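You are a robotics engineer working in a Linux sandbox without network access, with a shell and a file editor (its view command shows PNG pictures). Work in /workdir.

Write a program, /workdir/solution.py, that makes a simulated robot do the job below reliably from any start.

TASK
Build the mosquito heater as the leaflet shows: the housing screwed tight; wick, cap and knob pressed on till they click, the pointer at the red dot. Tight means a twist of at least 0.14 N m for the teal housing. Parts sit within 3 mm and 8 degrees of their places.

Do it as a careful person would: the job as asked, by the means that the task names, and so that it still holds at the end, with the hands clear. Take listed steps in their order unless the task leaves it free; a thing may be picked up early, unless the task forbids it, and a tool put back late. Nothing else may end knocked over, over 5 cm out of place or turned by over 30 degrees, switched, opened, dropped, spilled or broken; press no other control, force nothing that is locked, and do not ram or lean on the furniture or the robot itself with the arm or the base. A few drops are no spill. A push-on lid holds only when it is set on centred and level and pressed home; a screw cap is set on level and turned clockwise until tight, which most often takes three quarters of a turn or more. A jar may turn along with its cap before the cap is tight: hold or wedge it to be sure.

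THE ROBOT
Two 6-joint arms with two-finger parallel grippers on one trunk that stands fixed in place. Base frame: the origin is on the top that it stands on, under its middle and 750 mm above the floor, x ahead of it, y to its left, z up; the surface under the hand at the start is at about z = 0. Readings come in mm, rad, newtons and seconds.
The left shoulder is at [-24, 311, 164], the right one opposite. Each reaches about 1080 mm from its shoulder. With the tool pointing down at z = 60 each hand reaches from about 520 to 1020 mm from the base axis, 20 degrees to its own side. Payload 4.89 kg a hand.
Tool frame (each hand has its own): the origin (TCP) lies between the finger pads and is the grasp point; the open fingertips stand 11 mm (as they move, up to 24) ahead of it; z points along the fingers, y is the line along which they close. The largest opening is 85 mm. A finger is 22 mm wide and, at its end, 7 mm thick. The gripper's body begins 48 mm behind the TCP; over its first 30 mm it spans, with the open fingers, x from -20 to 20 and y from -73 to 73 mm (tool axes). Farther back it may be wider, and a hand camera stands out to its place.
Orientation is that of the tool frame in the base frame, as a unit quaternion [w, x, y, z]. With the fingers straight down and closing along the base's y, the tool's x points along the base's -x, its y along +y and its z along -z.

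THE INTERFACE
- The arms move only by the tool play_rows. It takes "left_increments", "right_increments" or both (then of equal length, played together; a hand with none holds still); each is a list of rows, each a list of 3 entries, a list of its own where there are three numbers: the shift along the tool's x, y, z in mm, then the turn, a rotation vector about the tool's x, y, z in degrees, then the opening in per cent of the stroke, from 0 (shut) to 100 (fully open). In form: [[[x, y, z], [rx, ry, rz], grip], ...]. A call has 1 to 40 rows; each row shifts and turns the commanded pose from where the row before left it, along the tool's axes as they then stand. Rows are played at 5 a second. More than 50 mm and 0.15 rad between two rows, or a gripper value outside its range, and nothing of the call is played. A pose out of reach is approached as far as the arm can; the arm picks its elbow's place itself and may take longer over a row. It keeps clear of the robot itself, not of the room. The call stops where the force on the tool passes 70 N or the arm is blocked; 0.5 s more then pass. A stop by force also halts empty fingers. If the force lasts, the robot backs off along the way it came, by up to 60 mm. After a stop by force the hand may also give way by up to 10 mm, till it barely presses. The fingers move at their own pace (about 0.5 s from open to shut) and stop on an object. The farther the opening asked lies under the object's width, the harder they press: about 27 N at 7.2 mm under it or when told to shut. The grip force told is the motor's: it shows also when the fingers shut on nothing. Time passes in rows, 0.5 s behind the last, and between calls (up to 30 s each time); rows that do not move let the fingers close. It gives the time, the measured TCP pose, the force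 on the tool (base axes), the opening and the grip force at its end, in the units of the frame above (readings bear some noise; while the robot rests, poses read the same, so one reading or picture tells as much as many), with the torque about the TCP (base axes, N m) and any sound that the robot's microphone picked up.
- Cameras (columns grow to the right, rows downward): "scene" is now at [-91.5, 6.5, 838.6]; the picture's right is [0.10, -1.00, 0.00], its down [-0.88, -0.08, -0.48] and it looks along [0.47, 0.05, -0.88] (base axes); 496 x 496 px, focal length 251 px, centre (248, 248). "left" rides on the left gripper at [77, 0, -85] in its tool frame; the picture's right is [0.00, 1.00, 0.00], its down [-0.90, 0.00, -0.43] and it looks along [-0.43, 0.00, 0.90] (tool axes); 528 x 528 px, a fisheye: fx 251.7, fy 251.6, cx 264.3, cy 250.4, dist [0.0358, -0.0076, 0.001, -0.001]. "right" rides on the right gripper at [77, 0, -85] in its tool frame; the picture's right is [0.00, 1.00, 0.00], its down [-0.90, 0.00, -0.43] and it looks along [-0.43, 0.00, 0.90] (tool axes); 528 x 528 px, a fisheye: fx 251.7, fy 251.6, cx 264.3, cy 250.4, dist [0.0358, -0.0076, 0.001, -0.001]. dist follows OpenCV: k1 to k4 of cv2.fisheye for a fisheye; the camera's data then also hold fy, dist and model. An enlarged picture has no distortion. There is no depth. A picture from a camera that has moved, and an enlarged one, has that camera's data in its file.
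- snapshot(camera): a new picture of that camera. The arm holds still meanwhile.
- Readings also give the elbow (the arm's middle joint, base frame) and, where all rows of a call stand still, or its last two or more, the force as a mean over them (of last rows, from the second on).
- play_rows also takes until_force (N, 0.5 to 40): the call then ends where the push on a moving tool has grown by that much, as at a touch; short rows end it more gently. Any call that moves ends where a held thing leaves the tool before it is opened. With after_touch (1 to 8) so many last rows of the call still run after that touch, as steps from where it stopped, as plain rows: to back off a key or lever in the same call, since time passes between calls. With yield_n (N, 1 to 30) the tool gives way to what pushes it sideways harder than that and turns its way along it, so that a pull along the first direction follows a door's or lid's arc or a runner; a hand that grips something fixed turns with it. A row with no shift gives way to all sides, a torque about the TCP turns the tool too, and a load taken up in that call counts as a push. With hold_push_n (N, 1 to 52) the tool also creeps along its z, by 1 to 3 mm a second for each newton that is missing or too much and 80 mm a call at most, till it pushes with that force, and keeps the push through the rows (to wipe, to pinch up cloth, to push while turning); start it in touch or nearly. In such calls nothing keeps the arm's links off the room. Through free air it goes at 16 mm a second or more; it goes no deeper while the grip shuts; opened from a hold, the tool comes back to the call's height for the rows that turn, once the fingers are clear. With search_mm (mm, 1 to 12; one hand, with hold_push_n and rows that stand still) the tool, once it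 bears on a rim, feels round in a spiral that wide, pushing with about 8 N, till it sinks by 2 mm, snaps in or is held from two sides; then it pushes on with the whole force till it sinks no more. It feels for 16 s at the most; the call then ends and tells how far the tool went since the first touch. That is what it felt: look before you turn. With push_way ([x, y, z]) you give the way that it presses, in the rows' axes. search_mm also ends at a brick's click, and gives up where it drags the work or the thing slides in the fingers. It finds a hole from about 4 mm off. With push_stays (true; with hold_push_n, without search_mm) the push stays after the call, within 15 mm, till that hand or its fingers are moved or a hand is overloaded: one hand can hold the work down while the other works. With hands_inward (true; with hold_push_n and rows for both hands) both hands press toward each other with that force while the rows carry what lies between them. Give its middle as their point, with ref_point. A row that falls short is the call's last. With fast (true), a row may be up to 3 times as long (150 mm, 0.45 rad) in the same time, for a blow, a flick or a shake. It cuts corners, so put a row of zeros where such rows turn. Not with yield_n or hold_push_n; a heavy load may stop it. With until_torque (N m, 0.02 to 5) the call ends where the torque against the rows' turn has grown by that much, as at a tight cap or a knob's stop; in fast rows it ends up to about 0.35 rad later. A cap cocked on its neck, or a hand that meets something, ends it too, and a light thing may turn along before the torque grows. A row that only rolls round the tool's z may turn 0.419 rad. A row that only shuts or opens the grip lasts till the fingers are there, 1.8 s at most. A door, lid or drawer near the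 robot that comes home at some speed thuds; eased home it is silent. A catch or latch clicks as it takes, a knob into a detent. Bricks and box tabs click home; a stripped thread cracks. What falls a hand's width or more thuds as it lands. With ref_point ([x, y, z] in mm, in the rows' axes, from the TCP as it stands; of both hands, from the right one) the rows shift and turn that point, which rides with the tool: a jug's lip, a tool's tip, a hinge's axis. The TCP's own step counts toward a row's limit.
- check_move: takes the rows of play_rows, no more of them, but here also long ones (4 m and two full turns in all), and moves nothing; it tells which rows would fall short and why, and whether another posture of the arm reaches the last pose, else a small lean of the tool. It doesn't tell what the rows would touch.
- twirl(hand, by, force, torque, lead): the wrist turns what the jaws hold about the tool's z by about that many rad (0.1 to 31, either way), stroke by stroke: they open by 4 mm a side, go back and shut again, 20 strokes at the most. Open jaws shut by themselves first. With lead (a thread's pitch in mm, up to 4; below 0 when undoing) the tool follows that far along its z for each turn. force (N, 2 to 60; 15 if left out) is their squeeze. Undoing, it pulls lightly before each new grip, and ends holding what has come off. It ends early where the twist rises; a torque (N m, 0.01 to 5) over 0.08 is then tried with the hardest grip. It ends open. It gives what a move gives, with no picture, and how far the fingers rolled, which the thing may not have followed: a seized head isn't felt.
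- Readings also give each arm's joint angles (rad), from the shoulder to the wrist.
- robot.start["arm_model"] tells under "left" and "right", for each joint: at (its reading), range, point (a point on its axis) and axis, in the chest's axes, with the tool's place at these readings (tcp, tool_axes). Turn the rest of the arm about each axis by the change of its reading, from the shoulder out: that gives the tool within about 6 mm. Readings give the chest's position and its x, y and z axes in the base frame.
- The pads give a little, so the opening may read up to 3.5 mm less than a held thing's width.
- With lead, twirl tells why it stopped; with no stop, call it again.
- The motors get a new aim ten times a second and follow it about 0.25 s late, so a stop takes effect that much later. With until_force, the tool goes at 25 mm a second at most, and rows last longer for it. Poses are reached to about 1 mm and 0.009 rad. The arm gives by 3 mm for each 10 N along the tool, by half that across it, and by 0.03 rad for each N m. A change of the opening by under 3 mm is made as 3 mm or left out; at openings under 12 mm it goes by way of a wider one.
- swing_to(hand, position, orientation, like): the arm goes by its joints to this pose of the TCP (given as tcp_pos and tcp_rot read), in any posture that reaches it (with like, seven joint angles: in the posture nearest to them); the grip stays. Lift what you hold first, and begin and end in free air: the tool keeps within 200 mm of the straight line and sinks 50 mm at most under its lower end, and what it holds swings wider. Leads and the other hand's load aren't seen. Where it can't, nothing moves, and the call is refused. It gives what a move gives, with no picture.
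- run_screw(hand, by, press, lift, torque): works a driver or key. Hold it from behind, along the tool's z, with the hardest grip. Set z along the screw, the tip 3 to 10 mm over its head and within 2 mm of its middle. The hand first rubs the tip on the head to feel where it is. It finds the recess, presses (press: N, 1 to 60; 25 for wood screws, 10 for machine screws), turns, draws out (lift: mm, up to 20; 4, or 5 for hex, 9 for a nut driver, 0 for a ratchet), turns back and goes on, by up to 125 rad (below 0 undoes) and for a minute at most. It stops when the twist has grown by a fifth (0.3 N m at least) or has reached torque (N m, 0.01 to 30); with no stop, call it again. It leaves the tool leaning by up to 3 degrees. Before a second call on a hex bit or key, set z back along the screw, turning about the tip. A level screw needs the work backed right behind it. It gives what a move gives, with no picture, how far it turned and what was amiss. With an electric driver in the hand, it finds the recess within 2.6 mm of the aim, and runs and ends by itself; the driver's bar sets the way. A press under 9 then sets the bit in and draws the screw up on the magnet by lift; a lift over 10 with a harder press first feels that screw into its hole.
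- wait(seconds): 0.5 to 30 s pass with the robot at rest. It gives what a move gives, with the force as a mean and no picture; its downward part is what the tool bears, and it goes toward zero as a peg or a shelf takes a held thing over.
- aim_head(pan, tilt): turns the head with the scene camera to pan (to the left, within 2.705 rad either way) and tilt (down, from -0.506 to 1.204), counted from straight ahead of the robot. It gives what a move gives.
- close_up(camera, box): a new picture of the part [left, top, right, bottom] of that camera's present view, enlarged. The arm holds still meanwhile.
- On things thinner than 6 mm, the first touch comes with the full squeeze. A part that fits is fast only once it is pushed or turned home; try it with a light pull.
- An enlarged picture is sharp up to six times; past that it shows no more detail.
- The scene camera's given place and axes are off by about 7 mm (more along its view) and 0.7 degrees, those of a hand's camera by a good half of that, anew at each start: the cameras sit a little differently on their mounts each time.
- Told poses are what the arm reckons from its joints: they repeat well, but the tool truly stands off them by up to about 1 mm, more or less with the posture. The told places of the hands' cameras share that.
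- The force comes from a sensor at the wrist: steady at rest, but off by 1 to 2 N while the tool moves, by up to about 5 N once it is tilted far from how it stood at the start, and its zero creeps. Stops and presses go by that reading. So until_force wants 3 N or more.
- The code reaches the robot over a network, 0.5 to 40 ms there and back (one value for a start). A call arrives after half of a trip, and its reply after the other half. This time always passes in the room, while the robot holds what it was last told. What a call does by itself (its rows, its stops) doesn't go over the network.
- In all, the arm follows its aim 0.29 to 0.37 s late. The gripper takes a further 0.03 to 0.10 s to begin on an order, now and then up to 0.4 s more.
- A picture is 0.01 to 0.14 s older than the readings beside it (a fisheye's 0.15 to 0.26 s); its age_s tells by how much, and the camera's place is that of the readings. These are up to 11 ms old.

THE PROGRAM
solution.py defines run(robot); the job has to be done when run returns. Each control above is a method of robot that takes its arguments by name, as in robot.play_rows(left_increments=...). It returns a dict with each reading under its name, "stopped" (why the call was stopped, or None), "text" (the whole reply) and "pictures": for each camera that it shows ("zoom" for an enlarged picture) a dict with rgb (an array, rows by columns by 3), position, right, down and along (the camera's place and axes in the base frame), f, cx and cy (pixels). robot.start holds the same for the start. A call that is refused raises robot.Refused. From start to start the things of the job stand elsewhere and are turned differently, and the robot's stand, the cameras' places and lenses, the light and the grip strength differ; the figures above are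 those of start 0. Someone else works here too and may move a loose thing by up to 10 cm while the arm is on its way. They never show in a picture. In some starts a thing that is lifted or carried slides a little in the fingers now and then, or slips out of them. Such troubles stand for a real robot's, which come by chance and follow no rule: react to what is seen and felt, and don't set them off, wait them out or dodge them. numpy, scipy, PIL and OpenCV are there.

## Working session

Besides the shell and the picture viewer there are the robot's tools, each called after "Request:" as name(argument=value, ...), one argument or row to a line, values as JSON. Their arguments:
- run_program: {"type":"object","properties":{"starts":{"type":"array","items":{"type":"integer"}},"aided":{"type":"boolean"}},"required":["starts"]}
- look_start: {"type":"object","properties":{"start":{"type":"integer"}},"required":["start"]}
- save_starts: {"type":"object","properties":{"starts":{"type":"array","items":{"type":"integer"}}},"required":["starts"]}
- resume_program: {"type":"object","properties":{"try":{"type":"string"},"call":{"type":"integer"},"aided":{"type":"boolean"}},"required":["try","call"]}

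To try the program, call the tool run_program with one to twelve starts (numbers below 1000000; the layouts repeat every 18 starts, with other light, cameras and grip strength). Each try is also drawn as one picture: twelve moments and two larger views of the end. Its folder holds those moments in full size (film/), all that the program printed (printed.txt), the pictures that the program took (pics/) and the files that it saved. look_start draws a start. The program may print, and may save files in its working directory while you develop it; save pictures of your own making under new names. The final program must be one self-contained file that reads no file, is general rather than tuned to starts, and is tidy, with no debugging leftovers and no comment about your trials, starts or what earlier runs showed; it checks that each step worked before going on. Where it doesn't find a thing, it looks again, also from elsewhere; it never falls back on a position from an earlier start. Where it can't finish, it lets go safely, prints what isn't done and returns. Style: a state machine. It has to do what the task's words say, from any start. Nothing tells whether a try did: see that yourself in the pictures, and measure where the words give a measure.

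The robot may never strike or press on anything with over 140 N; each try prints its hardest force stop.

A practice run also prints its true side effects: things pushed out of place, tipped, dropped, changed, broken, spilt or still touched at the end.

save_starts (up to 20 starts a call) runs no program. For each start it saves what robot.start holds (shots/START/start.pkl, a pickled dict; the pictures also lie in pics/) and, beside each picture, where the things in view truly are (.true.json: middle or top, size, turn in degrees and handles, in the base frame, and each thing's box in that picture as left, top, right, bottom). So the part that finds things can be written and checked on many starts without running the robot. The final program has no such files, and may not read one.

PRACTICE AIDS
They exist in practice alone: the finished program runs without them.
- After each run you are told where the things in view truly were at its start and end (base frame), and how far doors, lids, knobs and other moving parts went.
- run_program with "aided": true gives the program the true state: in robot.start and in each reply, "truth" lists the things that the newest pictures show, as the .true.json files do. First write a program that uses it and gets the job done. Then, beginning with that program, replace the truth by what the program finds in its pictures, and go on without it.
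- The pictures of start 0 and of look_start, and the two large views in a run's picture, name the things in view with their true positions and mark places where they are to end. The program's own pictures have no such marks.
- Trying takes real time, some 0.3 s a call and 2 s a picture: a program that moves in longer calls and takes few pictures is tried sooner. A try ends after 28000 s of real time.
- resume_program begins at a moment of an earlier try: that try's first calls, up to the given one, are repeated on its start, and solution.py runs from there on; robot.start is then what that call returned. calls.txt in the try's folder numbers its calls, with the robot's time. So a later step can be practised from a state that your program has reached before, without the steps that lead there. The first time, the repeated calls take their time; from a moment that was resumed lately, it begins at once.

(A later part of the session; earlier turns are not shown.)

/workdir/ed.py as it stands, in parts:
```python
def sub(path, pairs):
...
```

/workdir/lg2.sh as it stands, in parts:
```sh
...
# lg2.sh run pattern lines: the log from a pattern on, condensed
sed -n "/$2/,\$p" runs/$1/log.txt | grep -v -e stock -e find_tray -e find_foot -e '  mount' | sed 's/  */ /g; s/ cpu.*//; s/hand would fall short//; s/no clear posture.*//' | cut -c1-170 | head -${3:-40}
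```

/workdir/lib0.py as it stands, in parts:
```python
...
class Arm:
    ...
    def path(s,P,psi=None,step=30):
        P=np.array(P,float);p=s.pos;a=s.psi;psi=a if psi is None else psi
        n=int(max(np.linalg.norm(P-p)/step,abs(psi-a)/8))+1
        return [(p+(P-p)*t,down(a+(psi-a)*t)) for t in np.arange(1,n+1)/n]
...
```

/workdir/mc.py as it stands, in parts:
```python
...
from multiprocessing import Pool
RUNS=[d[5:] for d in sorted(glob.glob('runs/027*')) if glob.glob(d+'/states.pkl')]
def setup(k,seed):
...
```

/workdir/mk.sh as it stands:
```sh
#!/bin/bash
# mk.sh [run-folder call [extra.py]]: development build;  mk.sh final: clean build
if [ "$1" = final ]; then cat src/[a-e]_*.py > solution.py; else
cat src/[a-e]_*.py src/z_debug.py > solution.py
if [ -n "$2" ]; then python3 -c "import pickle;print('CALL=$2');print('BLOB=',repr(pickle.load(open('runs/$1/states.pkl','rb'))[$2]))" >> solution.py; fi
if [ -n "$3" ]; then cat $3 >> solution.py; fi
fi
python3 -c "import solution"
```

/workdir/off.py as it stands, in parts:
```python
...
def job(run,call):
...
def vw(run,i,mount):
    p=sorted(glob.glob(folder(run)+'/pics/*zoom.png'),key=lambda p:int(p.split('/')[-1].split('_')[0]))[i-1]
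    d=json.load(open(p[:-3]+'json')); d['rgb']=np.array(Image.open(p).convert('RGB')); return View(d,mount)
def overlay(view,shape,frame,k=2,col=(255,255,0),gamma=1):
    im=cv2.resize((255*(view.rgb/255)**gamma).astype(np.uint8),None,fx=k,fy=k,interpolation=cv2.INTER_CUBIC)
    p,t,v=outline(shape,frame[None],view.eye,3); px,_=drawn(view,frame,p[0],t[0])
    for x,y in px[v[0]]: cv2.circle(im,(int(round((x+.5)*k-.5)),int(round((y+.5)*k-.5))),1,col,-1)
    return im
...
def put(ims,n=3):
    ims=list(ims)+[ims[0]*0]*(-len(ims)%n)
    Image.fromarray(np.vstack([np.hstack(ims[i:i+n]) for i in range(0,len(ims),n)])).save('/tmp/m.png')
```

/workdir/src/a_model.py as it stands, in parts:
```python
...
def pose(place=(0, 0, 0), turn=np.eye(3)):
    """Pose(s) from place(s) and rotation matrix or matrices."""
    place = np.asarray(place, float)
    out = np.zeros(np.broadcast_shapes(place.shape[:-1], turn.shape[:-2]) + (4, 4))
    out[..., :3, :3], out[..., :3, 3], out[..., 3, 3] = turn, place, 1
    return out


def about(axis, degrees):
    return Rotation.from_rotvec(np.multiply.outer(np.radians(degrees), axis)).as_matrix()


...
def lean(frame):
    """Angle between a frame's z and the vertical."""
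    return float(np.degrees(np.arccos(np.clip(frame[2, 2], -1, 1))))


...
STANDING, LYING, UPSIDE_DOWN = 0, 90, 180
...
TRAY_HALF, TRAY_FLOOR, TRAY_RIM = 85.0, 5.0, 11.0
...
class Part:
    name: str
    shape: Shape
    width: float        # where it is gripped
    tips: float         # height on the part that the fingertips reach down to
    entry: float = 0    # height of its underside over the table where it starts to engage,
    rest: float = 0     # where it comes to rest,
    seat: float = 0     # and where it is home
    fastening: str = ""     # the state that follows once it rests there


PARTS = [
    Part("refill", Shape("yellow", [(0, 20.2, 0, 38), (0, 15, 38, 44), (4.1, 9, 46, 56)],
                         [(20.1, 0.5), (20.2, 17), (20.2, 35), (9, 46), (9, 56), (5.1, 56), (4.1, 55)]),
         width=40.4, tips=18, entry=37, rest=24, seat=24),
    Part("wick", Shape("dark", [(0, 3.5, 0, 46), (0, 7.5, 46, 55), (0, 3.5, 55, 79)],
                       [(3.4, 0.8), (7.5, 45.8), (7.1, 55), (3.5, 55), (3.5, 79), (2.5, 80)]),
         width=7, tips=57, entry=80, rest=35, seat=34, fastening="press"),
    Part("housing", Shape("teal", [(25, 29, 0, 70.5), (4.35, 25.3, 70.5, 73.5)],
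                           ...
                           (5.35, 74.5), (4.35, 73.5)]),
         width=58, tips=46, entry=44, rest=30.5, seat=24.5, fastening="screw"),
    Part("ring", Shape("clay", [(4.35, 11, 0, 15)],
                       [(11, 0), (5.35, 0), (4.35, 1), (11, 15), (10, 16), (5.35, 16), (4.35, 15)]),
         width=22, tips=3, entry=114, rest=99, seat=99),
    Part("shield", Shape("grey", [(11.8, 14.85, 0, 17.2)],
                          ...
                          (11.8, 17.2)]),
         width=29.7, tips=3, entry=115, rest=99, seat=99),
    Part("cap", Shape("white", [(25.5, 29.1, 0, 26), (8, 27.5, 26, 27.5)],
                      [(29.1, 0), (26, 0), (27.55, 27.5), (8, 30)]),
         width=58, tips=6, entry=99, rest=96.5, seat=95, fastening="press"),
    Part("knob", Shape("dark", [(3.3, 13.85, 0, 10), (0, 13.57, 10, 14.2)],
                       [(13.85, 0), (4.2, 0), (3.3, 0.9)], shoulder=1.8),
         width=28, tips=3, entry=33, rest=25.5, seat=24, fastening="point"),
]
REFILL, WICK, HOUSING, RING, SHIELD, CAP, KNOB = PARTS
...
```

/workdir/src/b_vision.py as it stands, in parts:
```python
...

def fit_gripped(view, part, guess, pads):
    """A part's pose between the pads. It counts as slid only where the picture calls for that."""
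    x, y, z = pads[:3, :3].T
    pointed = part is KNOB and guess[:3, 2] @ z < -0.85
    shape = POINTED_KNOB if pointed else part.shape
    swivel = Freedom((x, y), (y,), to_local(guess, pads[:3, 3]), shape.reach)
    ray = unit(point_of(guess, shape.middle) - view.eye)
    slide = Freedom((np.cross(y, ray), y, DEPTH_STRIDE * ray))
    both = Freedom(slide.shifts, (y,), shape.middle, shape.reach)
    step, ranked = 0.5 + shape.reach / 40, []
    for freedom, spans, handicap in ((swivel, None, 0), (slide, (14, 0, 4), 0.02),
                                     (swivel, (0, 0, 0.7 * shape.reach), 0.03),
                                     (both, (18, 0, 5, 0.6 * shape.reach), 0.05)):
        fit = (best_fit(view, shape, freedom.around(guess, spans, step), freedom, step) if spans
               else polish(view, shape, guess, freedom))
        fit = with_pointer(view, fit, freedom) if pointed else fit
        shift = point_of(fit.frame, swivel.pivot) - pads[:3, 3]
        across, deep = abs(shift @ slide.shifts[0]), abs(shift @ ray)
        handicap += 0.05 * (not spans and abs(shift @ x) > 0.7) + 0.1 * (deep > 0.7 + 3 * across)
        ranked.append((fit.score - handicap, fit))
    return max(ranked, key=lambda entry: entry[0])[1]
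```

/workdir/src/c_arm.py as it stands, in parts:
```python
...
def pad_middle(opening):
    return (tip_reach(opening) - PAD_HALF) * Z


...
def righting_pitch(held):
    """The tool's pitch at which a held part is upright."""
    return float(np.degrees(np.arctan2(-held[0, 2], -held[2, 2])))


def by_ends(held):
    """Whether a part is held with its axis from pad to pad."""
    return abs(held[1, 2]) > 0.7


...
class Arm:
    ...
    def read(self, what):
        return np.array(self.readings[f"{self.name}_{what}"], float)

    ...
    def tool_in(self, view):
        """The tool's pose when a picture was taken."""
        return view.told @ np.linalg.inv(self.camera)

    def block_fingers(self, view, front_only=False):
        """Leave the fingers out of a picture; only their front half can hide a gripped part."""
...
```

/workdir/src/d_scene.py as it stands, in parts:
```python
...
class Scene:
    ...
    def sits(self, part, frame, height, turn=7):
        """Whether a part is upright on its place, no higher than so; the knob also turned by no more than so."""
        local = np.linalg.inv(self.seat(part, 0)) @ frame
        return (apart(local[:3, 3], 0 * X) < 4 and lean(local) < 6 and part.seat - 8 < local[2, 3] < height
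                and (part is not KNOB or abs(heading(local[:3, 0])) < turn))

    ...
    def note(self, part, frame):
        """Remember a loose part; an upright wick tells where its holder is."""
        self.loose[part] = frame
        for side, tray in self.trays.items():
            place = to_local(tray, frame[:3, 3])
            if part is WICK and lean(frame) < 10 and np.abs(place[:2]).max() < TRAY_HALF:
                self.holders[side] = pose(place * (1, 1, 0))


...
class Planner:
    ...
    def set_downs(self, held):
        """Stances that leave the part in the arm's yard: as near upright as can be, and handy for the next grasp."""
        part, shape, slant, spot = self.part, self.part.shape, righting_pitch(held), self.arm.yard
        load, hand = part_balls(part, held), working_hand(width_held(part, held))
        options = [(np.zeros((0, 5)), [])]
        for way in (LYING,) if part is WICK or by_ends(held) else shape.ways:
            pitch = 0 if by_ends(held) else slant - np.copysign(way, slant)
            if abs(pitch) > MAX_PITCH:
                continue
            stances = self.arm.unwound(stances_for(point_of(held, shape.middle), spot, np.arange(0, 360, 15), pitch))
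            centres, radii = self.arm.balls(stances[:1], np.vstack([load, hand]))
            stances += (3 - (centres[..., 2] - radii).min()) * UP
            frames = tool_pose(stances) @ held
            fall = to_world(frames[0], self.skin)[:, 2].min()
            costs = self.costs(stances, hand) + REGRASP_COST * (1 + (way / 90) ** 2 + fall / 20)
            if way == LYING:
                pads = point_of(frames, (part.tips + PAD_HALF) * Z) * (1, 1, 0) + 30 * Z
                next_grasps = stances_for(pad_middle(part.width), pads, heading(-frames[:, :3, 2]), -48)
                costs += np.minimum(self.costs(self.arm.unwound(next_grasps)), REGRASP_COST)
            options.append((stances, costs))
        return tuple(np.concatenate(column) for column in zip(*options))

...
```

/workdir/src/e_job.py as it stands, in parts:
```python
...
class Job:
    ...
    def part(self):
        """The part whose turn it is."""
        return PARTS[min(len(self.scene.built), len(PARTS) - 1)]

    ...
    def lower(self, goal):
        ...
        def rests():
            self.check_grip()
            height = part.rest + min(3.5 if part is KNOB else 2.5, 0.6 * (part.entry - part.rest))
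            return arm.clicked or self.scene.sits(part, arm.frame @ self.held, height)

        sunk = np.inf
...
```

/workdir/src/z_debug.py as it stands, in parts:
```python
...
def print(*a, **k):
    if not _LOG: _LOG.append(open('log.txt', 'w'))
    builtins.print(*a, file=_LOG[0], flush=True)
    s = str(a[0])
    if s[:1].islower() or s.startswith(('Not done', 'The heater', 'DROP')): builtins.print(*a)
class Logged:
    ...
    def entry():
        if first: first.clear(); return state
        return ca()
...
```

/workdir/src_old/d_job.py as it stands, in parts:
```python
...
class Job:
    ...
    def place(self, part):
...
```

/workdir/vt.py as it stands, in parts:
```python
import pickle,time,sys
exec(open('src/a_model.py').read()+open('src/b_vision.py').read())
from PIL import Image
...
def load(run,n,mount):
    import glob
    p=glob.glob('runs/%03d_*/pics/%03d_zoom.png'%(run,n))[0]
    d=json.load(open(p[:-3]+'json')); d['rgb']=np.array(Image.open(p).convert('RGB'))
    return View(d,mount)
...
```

View /tmp/m.png

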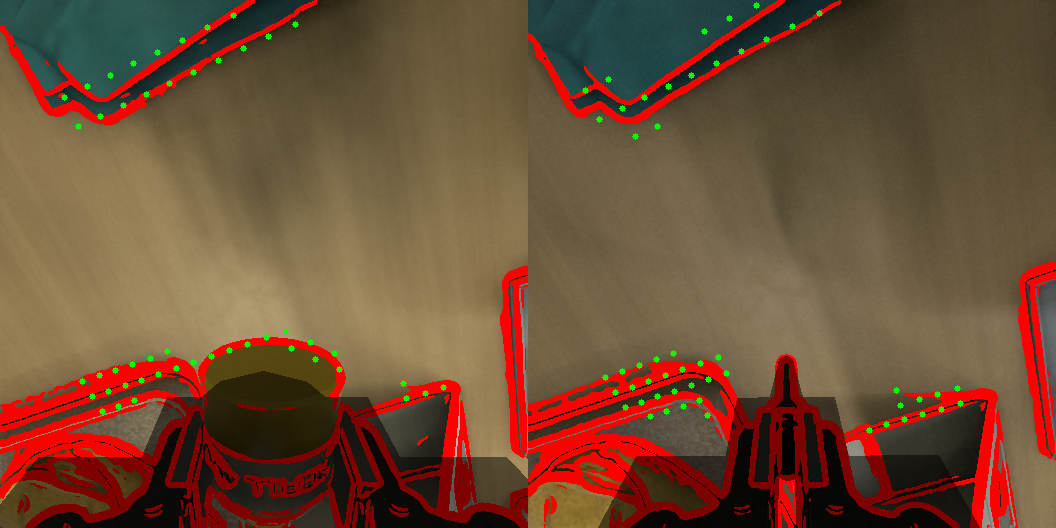

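```bash
cd /workdir && cat > /tmp/t9.py <<'E'
exec(open('off.py').read())
src=open('src/b_vision.py').read(); src=src[src.index('def fit_gripped'):].replace("    return max(ranked, key=lambda entry: entry[0])[1]","    return ranked")
exec(src)
ims=[]
for R,call,i in (('031_start2',70,19),('030_start2',96,25),('031_start10',85,43)):
    j=job(R,call); v=vw(R,i,j.arm.mount); j.arm.block_fingers(v,True); tool=j.arm.tool_in(v)
    for s,f in fit_gripped(v,j.part,tool@j.held,tool@pose(pad_middle(j.part.width))):
        h=np.linalg.inv(tool)@f.frame
        print(R,'%.2f'%s,h[:3,3],'tilt %.1f s %.2f/%.2f n %d ev %.0f'%(righting_pitch(h),f.score,f.support,len(f.points),f.evidence))
        ims.append(cv2.resize(overlay(v,j.part.shape,f.frame,1,gamma=.6),(380,380)))
put(ims,4)
E
python3 /tmp/t9.py
```

```text
031_start2 0.42 [29.47  0.12 10.8 ] tilt 91.5 s 0.42/0.79 n 68 ev 19
031_start2 0.41 [28.25  0.48 12.48] tilt 91.0 s 0.53/0.99 n 87 ev 29
031_start2 0.62 [21.   -0.   -7.29] tilt 129.9 s 0.65/0.95 n 61 ev 29
031_start2 0.66 [ 23.54  -1.92 -20.09] tilt 124.3 s 0.71/0.93 n 56 ev 30
030_start2 0.35 [29.31 -0.11 10.75] tilt 91.8 s 0.35/0.86 n 72 ev 13
030_start2 0.33 [27.8   0.26 12.5 ] tilt 91.4 s 0.45/0.95 n 83 ev 21
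030_start2 0.38 [27.   -0.47  1.31] tilt 110.9 s 0.41/0.77 n 47 ev 13
030_start2 0.42 [18.96 -0.15 -3.86] tilt 124.7 s 0.47/0.85 n 67 ev 21
031_start10 0.37 [-0.56  0.19 81.99] tilt -0.6 s 0.37/0.87 n 83 ev 17
031_start10 0.26 [-1.6   0.18 83.39] tilt -0.6 s 0.38/0.86 n 82 ev 17
031_start10 0.34 [-1.    0.19 81.99] tilt -0.9 s 0.37/0.89 n 85 ev 17
031_start10 0.38 [-6.53  0.24 97.42] tilt -23.5 s 0.43/0.65 n 72 ev 25
```

View /tmp/m.png

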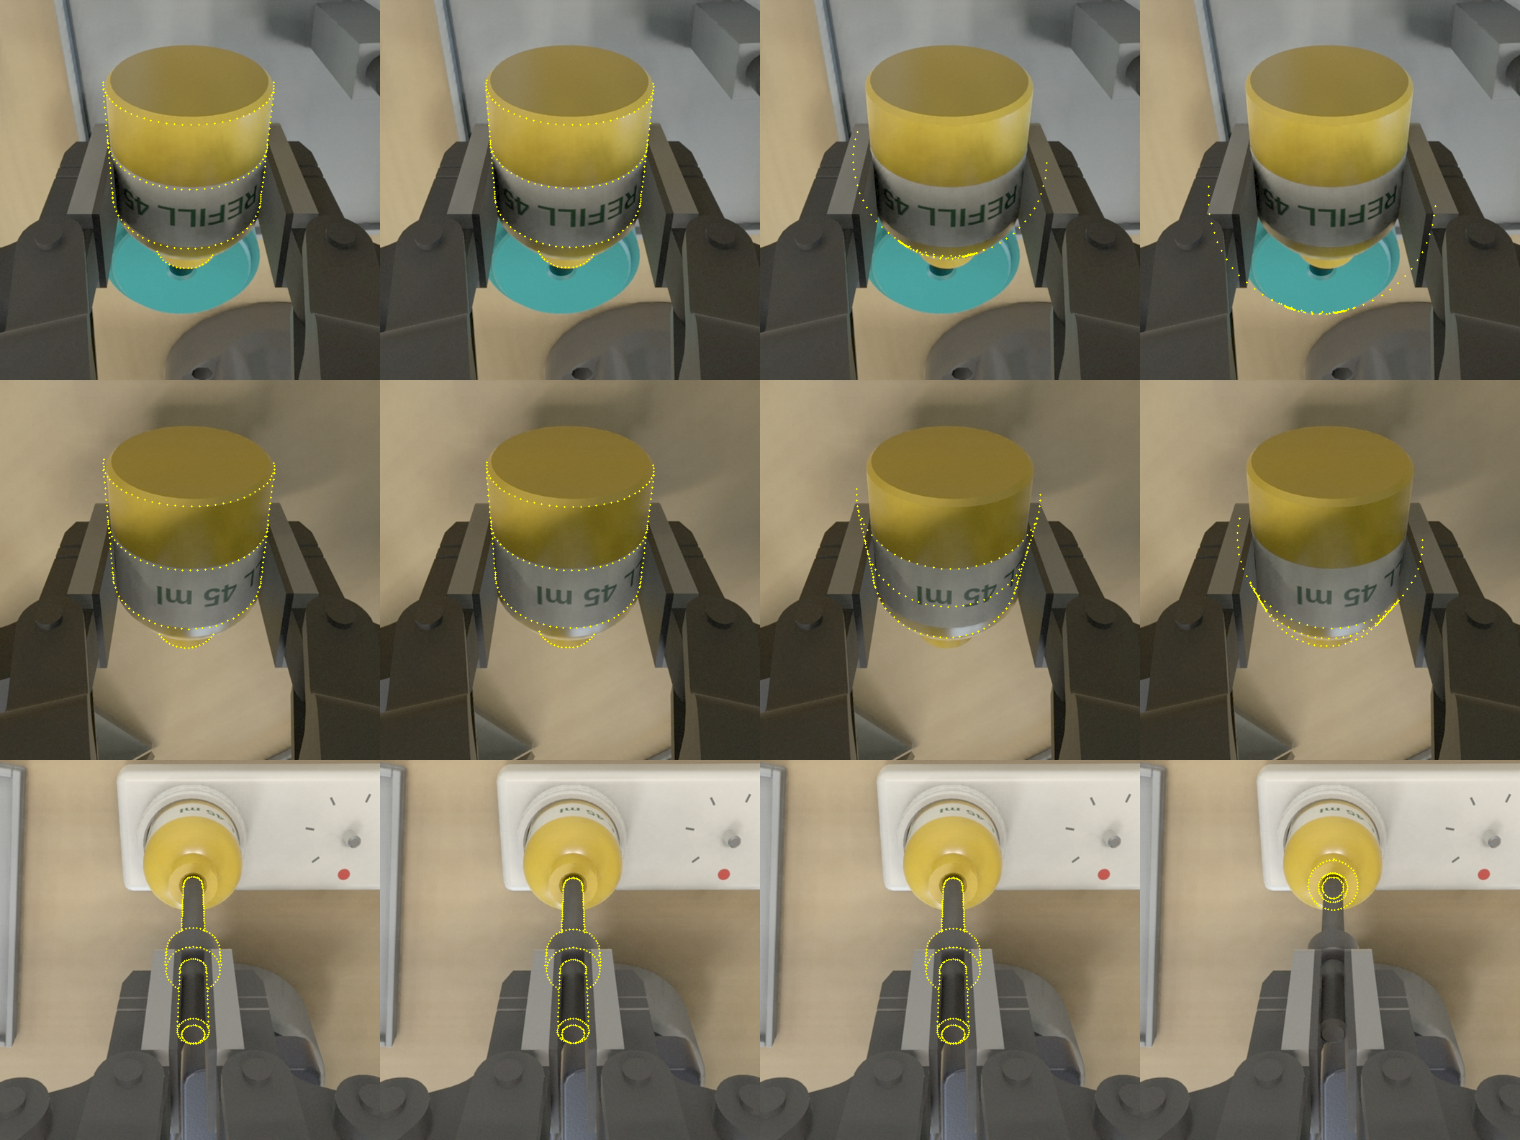

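```bash
cd /workdir && cat > /tmp/e.py <<'E'
from ed import sub
sub('src/a_model.py',[('[(0, 20.2, 0, 38),','[(0, 20.2, 0.5, 38),')])
E
PYTHONPATH=. python3 /tmp/e.py; python3 /tmp/t9.py
cat > /tmp/t10.py <<'E'
exec(open('off.py').read())
import re,os
src=open('src/b_vision.py').read(); src=src[src.index('def fit_gripped'):].replace("    return max(ranked, key=lambda entry: entry[0])[1]","    return ranked").replace("(fit.score - handicap, fit)","(handicap, fit, np.linalg.norm(shift))")
exec(src)
out=[]
for R in sorted(glob.glob('runs/02[2-9]*')+glob.glob('runs/03*'))[int(sys.argv[1])::2]:
    if not os.path.exists(R+'/log.txt'): continue
    L=open(R+'/log.txt').read().split('\n'); R=R[5:]+'/'
    folder=lambda r:'runs/'+r
    for a,b in zip(L,L[1:]):
        m=re.match(r'(CARRY|INSERT|POINT) (\w+) \w+ call (\d+)',a); n=re.match(r'  v(\d+) held .* d \[(.*?)\] tilt \S+ s (\S+)/',b)
        if not(m and n): continue
        d=np.linalg.norm(np.array(n[2].split(),float))
        if d<1.5 and float(n[3])>0.36 and hash(a)%12: continue
        try: j=job(R,int(m[3]))
        except Exception as e: continue
        if j.held is None or by_ends(j.held): continue
        v=vw(R,int(n[1]),j.arm.mount); j.arm.block_fingers(v,True); tool=j.arm.tool_in(v)
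        if np.linalg.norm((tool-j.arm.aim)[:3,3])>8: continue
        rs=[]
        for s,f,sh in fit_gripped(v,j.part,tool@j.held,tool@pose(pad_middle(j.part.width))):
            h=np.linalg.inv(tool)@f.frame
            rs.append((s,f.score,f.support,sh,righting_pitch(h)-righting_pitch(j.held),*(h-j.held)[:3,3]))
        out.append((R,int(m[3]),int(n[1]),m[2],np.array(rs)))
pickle.dump(out,open('/tmp/held%s.pkl'%sys.argv[1],'wb'))
E
(timeout 560 python3 /tmp/t10.py 0 & timeout 560 python3 /tmp/t10.py 1; wait); ls -la /tmp/held*
```

```text
031_start2 0.45 [29.24  0.1  10.95] tilt 91.2 s 0.45/0.74 n 83 ev 28
031_start2 0.46 [28.62  0.46 12.17] tilt 91.0 s 0.58/0.99 n 114 ev 43
031_start2 0.47 [29.45  0.76 11.4 ] tilt 90.3 s 0.50/0.74 n 84 ev 34
031_start2 0.43 [28.51  0.46 12.27] tilt 90.9 s 0.58/1.00 n 115 ev 43
030_start2 0.35 [29.   -0.13 10.89] tilt 91.6 s 0.35/0.77 n 86 ev 17
030_start2 0.35 [27.97  0.23 12.35] tilt 91.4 s 0.47/0.98 n 112 ev 31
030_start2 0.37 [26.99 -0.45  1.32] tilt 110.8 s 0.40/0.73 n 63 ev 17
030_start2 0.32 [28.05  0.25 12.24] tilt 91.6 s 0.47/0.98 n 111 ev 31
031_start10 0.37 [-0.56  0.19 81.99] tilt -0.6 s 0.37/0.87 n 83 ev 17
031_start10 0.26 [-1.6   0.18 83.39] tilt -0.6 s 0.38/0.86 n 82 ev 17
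031_start10 0.34 [-1.    0.19 81.99] tilt -0.9 s 0.37/0.89 n 85 ev 17
031_start10 0.38 [-6.53  0.24 97.42] tilt -23.5 s 0.43/0.65 n 72 ev 25
-rw-r--r-- 1 agent agent 16421 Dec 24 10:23 /tmp/held0.pkl
-rw-r--r-- 1 agent agent 12348 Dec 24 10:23 /tmp/held1.pkl
```

```bash
cd /workdir && cat > /tmp/t11.py <<'E'
import pickle,numpy as np
np.set_printoptions(precision=2,suppress=True,linewidth=170)
D=pickle.load(open('/tmp/held0.pkl','rb'))+pickle.load(open('/tmp/held1.pkl','rb')); print(len(D))
for R,c,v,p,r in D:
    old=(r[:,1]-r[:,0]).argmax(); new=(r[:,1]*r[:,2]-r[:,0]-0.004*r[:,3]).argmax()
    if np.abs(r[old,4:]-r[new,4:]).max()>0.7 or np.abs(r[new,4:]).max()>3: print(R,c,v,p,old,r[old],new,r[new] if new!=old else '')
E
python3 /tmp/t11.py; ls runs | sed 's/_.*//' | uniq -c | tail -14
```

```text
91
027_start234/ 221 63 shield 1 [0.02 0.64 0.98 7.02 0.   0.37 0.04 7.01] 1 
027_start234/ 248 72 cap 1 [ 0.02  0.67  0.98  3.17  0.    0.16 -0.03 -3.17] 1 
028_start7/ 80 20 refill 3 [  0.05   0.27   0.58  24.93 -34.65 -41.     1.03  -5.4 ] 2 [0.03 0.23 0.66 1.27 3.97 3.27 0.4  0.21]
028_start7/ 153 38 wick 2 [ 0.03  0.56  0.92  0.28  0.95  0.3   0.23 -1.3 ] 0 [ 0.    0.53  0.95  0.22  0.16 -0.03  0.21 -0.22]
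029_start1/ 94 30 wick 2 [  0.03   0.32   0.68   0.96 -30.42  -6.69   0.7   16.37] 0 [ 0.    0.26  0.72  0.12  0.12  0.06  0.1  -0.07]
029_start1/ 174 61 wick 1 [ 0.02  0.49  0.94  3.11  0.   -2.81  0.23  1.31] 2 [ 0.03  0.49  0.96  1.22  0.37 -1.13  0.22  0.01]
029_start1/ 285 107 wick 1 [ 0.02  0.26  0.63  4.28  0.    1.15 -1.69  3.77] 1 
029_start1/ 770 216 knob 2 [   0.03    0.53    0.91    0.83 -358.52   -0.85   -0.07    0.  ] 2 
029_start1/ 791 220 knob 0 [   0.      0.53    0.88    0.3  -358.39   -0.32    0.12    0.01] 0 
029_start1/ 875 236 knob 0 [   0.      0.62    0.98    0.15 -358.7    -0.12   -0.13    0.  ] 0 
029_start1/ 917 244 knob 0 [   0.      0.55    0.95    0.26 -358.66   -0.26    0.1     0.01] 0 
029_start1/ 938 248 knob 0 [   0.      0.6     0.93    0.45 -359.37   -0.38   -0.25    0.  ] 0 
029_start1/ 1001 260 knob 0 [   0.      0.57    0.95    0.13 -359.06   -0.04   -0.13   -0.  ] 0 
029_start6/ 117 35 wick 1 [ 0.02  0.52  0.88  1.34  0.   -0.86  0.22  1.  ] 0 [ 0.    0.5   0.89  0.28  1.37  0.24  0.2  -1.61]
031_start2/ 70 19 refill 2 [ 0.03  0.5   0.74  0.75 -0.67  0.12  0.74  0.34] 1 [ 0.12  0.58  0.99  1.39  0.   -0.71  0.44  1.11]
027_start227/ 109 34 housing 1 [0.02 0.51 0.92 6.03 0.   0.01 0.02 6.03] 1 
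028_start6/ 80 20 refill 1 [ 0.02  0.52  0.86 14.78 -0.    3.67  0.24 14.32] 1 
028_start8/ 272 77 wick 2 [ 0.03  0.33  0.72  0.47 -4.14 -4.78 -0.38 -2.55] 0 [ 0.    0.24  0.88  0.47 -0.33 -0.   -0.3  -0.19]
029_start4/ 228 61 ring 3 [  0.05   0.09   0.9   10.67 346.58  -8.65  -0.13  -5.63] 0 [  0.    -0.     0.81   0.18 359.72  -0.09  -0.15   0.  ]
030_start2/ 96 25 refill 2 [ 0.03  0.4   0.73  0.49 19.45 -2.09 -0.42 -9.65] 1 [ 0.12  0.47  0.98  1.78  0.   -1.1   0.26  1.38]
031_start10/ 163 48 wick 3 [  0.05   0.4    0.84  45.13  30.74  11.63  -0.11 -23.14] 2 [ 0.03  0.3   0.46  1.56 -0.29  0.88  0.69 -0.06]
031_start10/ 167 50 wick 1 [ 0.12  0.4   0.69 14.98  0.   -4.83  0.58 14.17] 1 
      6 018
      8 019
      8 020
      1 021
      8 022
      1 023
      1 024
      1 025
     11 026
     11 027
      8 028
      8 029
     12 030
     12 031
```

```bash
cd /workdir && cat > /tmp/t12.py <<'E'
exec(open('off.py').read())
import re,os
src=open('src/b_vision.py').read(); src=src[src.index('def fit_gripped'):].replace("    return max(ranked, key=lambda entry: entry[0])[1]","    return ranked").replace("(fit.score - handicap, fit)","(handicap, fit, np.linalg.norm(shift))")
exec(src)
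out=[]; rng=np.random.default_rng(int(sys.argv[1]))
for R in sorted(glob.glob('runs/027*')+glob.glob('runs/030*'))[int(sys.argv[1])::2]:
    L=open(R+'/log.txt').read().split('\n'); R=R[5:]+'/'
    folder=lambda r:'runs/'+r
    for a,b in zip(L,L[1:]):
        m=re.match(r'(INSERT) (\w+) \w+ call (\d+)',a); n=re.match(r'  v(\d+) held .* d \[(.*?)\] tilt \S+ s (\S+)/',b)
        if not(m and n): continue
        if np.linalg.norm(np.array(n[2].split(),float))>0.7: continue
        j=job(R,int(m[3]))
        for k in ((0,2,0,2) if m[2]=='wick' else (0,)):
            v=vw(R,int(n[1])+k,j.arm.mount); j.arm.block_fingers(v,True); tool=j.arm.tool_in(v)
            rs=[]; dz,dt=rng.choice([-1,1])*rng.uniform(2,8),0
            if rng.random()<.3: dz,dt=0,rng.choice([-1,1])*rng.uniform(3,12)
            pv=pose(pad_middle(j.part.width)); g=pv@pose(dz*Z,about(Y,dt))@np.linalg.inv(pv)@j.held
            for s,f,sh in fit_gripped(v,j.part,tool@g,tool@pv):
                h=np.linalg.inv(tool)@f.frame
                rs.append((s,f.score,f.support,sh,righting_pitch(h)-righting_pitch(j.held),*(h-j.held)[:3,3]))
            out.append((R,int(m[3]),(round(dz,1),round(dt)),m[2],np.array(rs)))
pickle.dump(out,open('/tmp/hs%s.pkl'%sys.argv[1],'wb'))
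E
(timeout 570 python3 /tmp/t12.py 0 & timeout 570 python3 /tmp/t12.py 1; wait); cat > /tmp/t11.py <<'E'
import pickle,numpy as np
np.set_printoptions(precision=2,suppress=True,linewidth=170)
D=pickle.load(open('/tmp/hs0.pkl','rb'))+pickle.load(open('/tmp/hs1.pkl','rb')); print(len(D))
for name,f in (('old',lambda r:r[:,1]-r[:,0]),('p0',lambda r:r[:,1]*r[:,2]-r[:,0]),('p2',lambda r:r[:,1]*r[:,2]-r[:,0]-.002*r[:,3]),('p4',lambda r:r[:,1]*r[:,2]-r[:,0]-.004*r[:,3]),('q',lambda r:r[:,1]*r[:,2]-r[:,0]-.0002*r[:,3]**2)):
    bad=[(p,v,*np.round(r[f(r).argmax(),[5,7]],1).tolist()) for R,c,v,p,r in D if (np.abs(r[f(r).argmax(),5:])>(1,1,2)).any()]
    print(name,len(bad),[(b[0],float(b[1][0]),b[1][1],*b[2:]) for b in bad])
E
python3 /tmp/t11.py
```

```text
202
old 3 [('wick', 2.8, 0, -1.1, 2.8), ('wick', 2.4, 0, -1.0, 2.4), ('wick', 6.7, 0, -4.7, 21.9)]
p0 0 []
p2 0 []
p4 1 [('wick', 2.4, 0, -1.0, 2.4)]
q 0 []
```

```bash
cd /workdir && cat > /tmp/e.py <<'E'
from ed import sub
sub('src/b_vision.py',[("        ranked.append((fit.score - handicap, fit))","        ranked.append((fit.score * fit.support - handicap - shift @ shift / 5000, fit))")])
sub('src/a_model.py',[('''    fastening: str = ""  ''','''    doubt: float = 0    # it may seem so much higher and still count as resting
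    fastening: str = ""  '''),
("entry=37, rest=24, seat=24)","entry=37, rest=24, seat=24, doubt=4)"),
("rest=35, seat=34,","rest=35, seat=34, doubt=8,"),
("rest=30.5, seat=24.5,","rest=30.5, seat=24.5, doubt=2.5,"),
("entry=114, rest=99, seat=99)","entry=114, rest=99, seat=99, doubt=4)"),
("entry=115, rest=99, seat=99)","entry=115, rest=99, seat=99, doubt=4)"),
("rest=96.5, seat=95,","rest=96.5, seat=95, doubt=1.5,"),
("rest=25.5, seat=24,","rest=25.5, seat=24, doubt=3.5,"),
])
sub('src/e_job.py',[('''            height = part.rest + min(3.5 if part is KNOB else 2.5, 0.6 * (part.entry - part.rest))
            return arm.clicked or self.scene.sits(part, arm.frame @ self.held, height)
''','''            return arm.clicked or self.scene.sits(part, arm.frame @ self.held, part.rest + part.doubt)
''')])
sub('src/d_scene.py',[("for way in (LYING,) if part is WICK or by_ends(held) else shape.ways:","for way in (LYING,) if by_ends(held) else shape.ways:"),
('''        """Remember a loose part; an upright wick tells where its holder is."""
''','''        """Remember a loose part; an upright wick that can't have been dropped tells where its holder is."""
'''),
('''            if part is WICK and lean(frame) < 10 and np.abs(place[:2]).max() < TRAY_HALF:
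''','''            if part is WICK and lean(frame) < 10 and np.abs(place[:2]).max() < TRAY_HALF \\
                    and not (self.mishaps and side in self.holders):
''')])
E
PYTHONPATH=. python3 /tmp/e.py; grep -A400 'TEST DROP' runs/031_start10/log.txt | grep -v '^  stock\|find_tray\|loose id' | cut -c1-150 | sed -n 70,100p;  grep -A400 'TEST DROP' runs/031_start17/log.txt | grep -v '^  stock\|find_tray' | awk '!/loose id/ || $NF>"0.30"' | cut -c1-150 | head -50
```

```text
  lowered False [-0.2  -2.76 47.18] hd 179.3
  v47 held [-11.05   0.29 116.9 ] d [0. 0. 0.] tilt -22.1 s 0.34/0.53 at [-0.37 -1.96 82.62]
wick, insert: it can't be made out between the fingers
RECOVER wick right call 162 t 303 cpu 43
CARRY wick right call 163 t 306 cpu 43
  v48 held [-20.34   1.58 143.15] d [-9.29  1.3  26.24] tilt -22.1 s 0.43/0.74 at [-1.24 -0.42 75.2 ]
  hover True [109.25  -1.38 177.29  45.   -22.08] 95 21
  v49 foot True [135.21  23.17   0.  ] lean 0.0 hd -89.8/0.0 s 0.41/0.79
INSERT wick right call 167 t 310 cpu 44
  v50 held [-25.17   2.17 157.31] d [-4.83  0.58 14.17] tilt -22.1 s 0.40/0.69 at [-0.66 -0.05 94.8 ]
  v51 foot True [135.17  22.94   0.  ] lean 0.0 hd -89.8/0.0 s 0.42/0.78
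  v52 held [-29.18   2.17 167.48] d [-4.02  0.   10.17] tilt -23.4 s 0.55/0.75 at [ 0.18  0.22 77.2 ]
  lowered True [-1.09 -0.19 29.74] hd -135.1
PRESS wick right call 174 t 325 cpu 46
  #175 r [107.9, -1.7, 181.6] F [0.3, 0.2, 1.5] Tz 0.02 w 6.7 27.7 12
  #176 r [107.7, -1.8, 166.8] F [-0.5, -0.2, 1.0] Tz 0.02 w 6.7 27.7 18
PUSH wick right call 176 t 328 cpu 46
  #177 r [107.7, -1.8, 166.8] F [-0.7, -0.1, 1.5] Tz 0.0 w 20.8 0.0 heard: thud
wick, push: it doesn't sit on its place
RECOVER wick right call 179 t 331 cpu 46
FIND wick right call 179 t 331 cpu 46
MAKE_ROOM wick right call 179 t 331 cpu 46
  hover False [109.25  -1.38 177.29  45.   -22.08] inf 0
FIND wick right call 180 t 333 cpu 47
APPROACH wick right call 241 t 463 cpu 152
CHANGE_ARM wick right call 241 t 463 cpu 152
CALIBRATE wick left call 244 t 491 cpu 152
  v96 find_foot [139.46  21.58   6.45] lean 0.0 hd -89.8/0.0 s 0.60/0.90
  v97 find_foot [139.36  21.57   6.54] lean 0.0 hd -89.8/0.0 s 0.65/0.96
  v98 find_foot [139.62  21.58   5.9 ] lean 0.0 hd -89.8/0.0 s 0.66/0.94
  v99 find_foot [137.74  24.99   5.9 ] lean 0.0 hd -90.0/0.0 s 0.66/0.94
TEST DROP wick [ 90.89  58.21 109.54]
  #79 r [103.4, 42.1, 191.1] F [-0.9, 1.5, 0.3] Tz 0.03 w 14.8 0.0 heard: thud
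TRUE [('wick', [64.0, 33.0, 7.0], 85)]
wick, carry: it is no longer between the fingers
RECOVER wick right call 81 t 135 cpu 26
FIND wick right call 81 t 135 cpu 26
  v26 loose id wick [86.64 68.03  8.44] lean 89.3 hd -122.3/-122.2 s 0.43/0.68
  v27 loose id wick [-4.02 85.02 13.13] lean 95.0 hd -98.7/83.1 s 0.35/0.66
  v32 loose id wick [83.59 67.61  2.47] lean 85.3 hd -120.2/-120.2 s 0.39/0.72
  v47 loose id wick [ 31.97 136.88   6.88] lean 6.3 hd 0.2/-40.9 s 0.38/0.55
  v48 loose id wick [83.8  70.31  9.73] lean 86.5 hd -118.1/-119.9 s 0.36/0.82
  v64 loose id wick [83.75 68.92  2.97] lean 86.4 hd -120.2/-120.1 s 0.35/0.90
  v67 loose id wick [154.23 165.13  17.65] lean 97.2 hd 88.4/-88.5 s 0.31/0.71
  v70 loose id wick [83.87 67.94  2.49] lean 84.0 hd -118.7/-120.6 s 0.40/0.81
APPROACH wick right call 150 t 268 cpu 134
  hover True [  77.74   58.55   27.53 -120.6   -15.  ] 4236 4
wick, approach: it is not where it was seen
RECOVER wick right call 154 t 288 cpu 135
FIND wick right call 156 t 292 cpu 135
  v77 loose id wick [86.62 68.12  8.7 ] lean 89.5 hd -122.8/-122.2 s 0.43/0.73
  v78 loose id wick [-4.81 85.42 13.44] lean 95.4 hd -98.3/82.6 s 0.34/0.71
  v83 loose id wick [83.41 67.76  2.43] lean 85.1 hd -120.2/-120.2 s 0.38/0.67
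  v96 loose id wick [-5.78 88.54 13.38] lean 85.8 hd 87.7/87.3 s 0.30/0.67
  v99 loose id wick [ 31.9  137.62   7.74] lean 6.7 hd 0.2/-43.9 s 0.40/0.56
  v100 loose id wick [83.6  69.19  7.5 ] lean 90.0 hd -119.2/-119.2 s 0.30/0.69
  v101 loose id wick [56.   22.15 14.42] lean 96.1 hd -121.1/59.9 s 0.32/0.64
  v116 loose id wick [84.04 69.15  1.84] lean 85.5 hd -119.8/-119.9 s 0.36/0.84
  v119 loose id wick [154.27 168.8   17.51] lean 95.6 hd 90.2/-89.0 s 0.30/0.64
  v122 loose id wick [84.17 68.5   3.5 ] lean 84.4 hd -119.4/-120.4 s 0.38/0.81
APPROACH wick right call 226 t 444 cpu 262
  hover True [  83.34   64.3    27.54 -122.24  -22.5 ] 5347 2
GRASP wick right call 230 t 468 cpu 264
CARRY wick right call 234 t 476 cpu 264
  v127 held [-12.6    1.17  16.88] d [ 0.2  -0.53 -0.35] tilt -112.4 s 0.26/0.75 at [ 50.03 -70.88  27.51]
  hover False [  83.25   64.23   27.43 -122.24  -22.5 ] inf 0
SET_DOWN wick right call 235 t 476 cpu 264
  v128 clutter [[224, -224], [240, -224], [240, -208], [256, -240], [256, -224], [256, -208], [272, -496], [272, -224], [272, -208], [288, -512], [288
  hover True [ 369.94 -374.18   30.9  -225.    -22.36] 4936 9
  #241 r [369.7, -375.0, 26.5] F [-0.6, 1.0, 1.3] Tz 0.04 w 6.9 31.1 4.0 stopped in row 18 (right hand): touch
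RECOVER wick right call 243 t 498 cpu 265
```

```bash
cd /workdir && ./mk.sh && cat /tmp/x.py >> solution.py && python3 -c "import solution"
```

```text
(no output)
```

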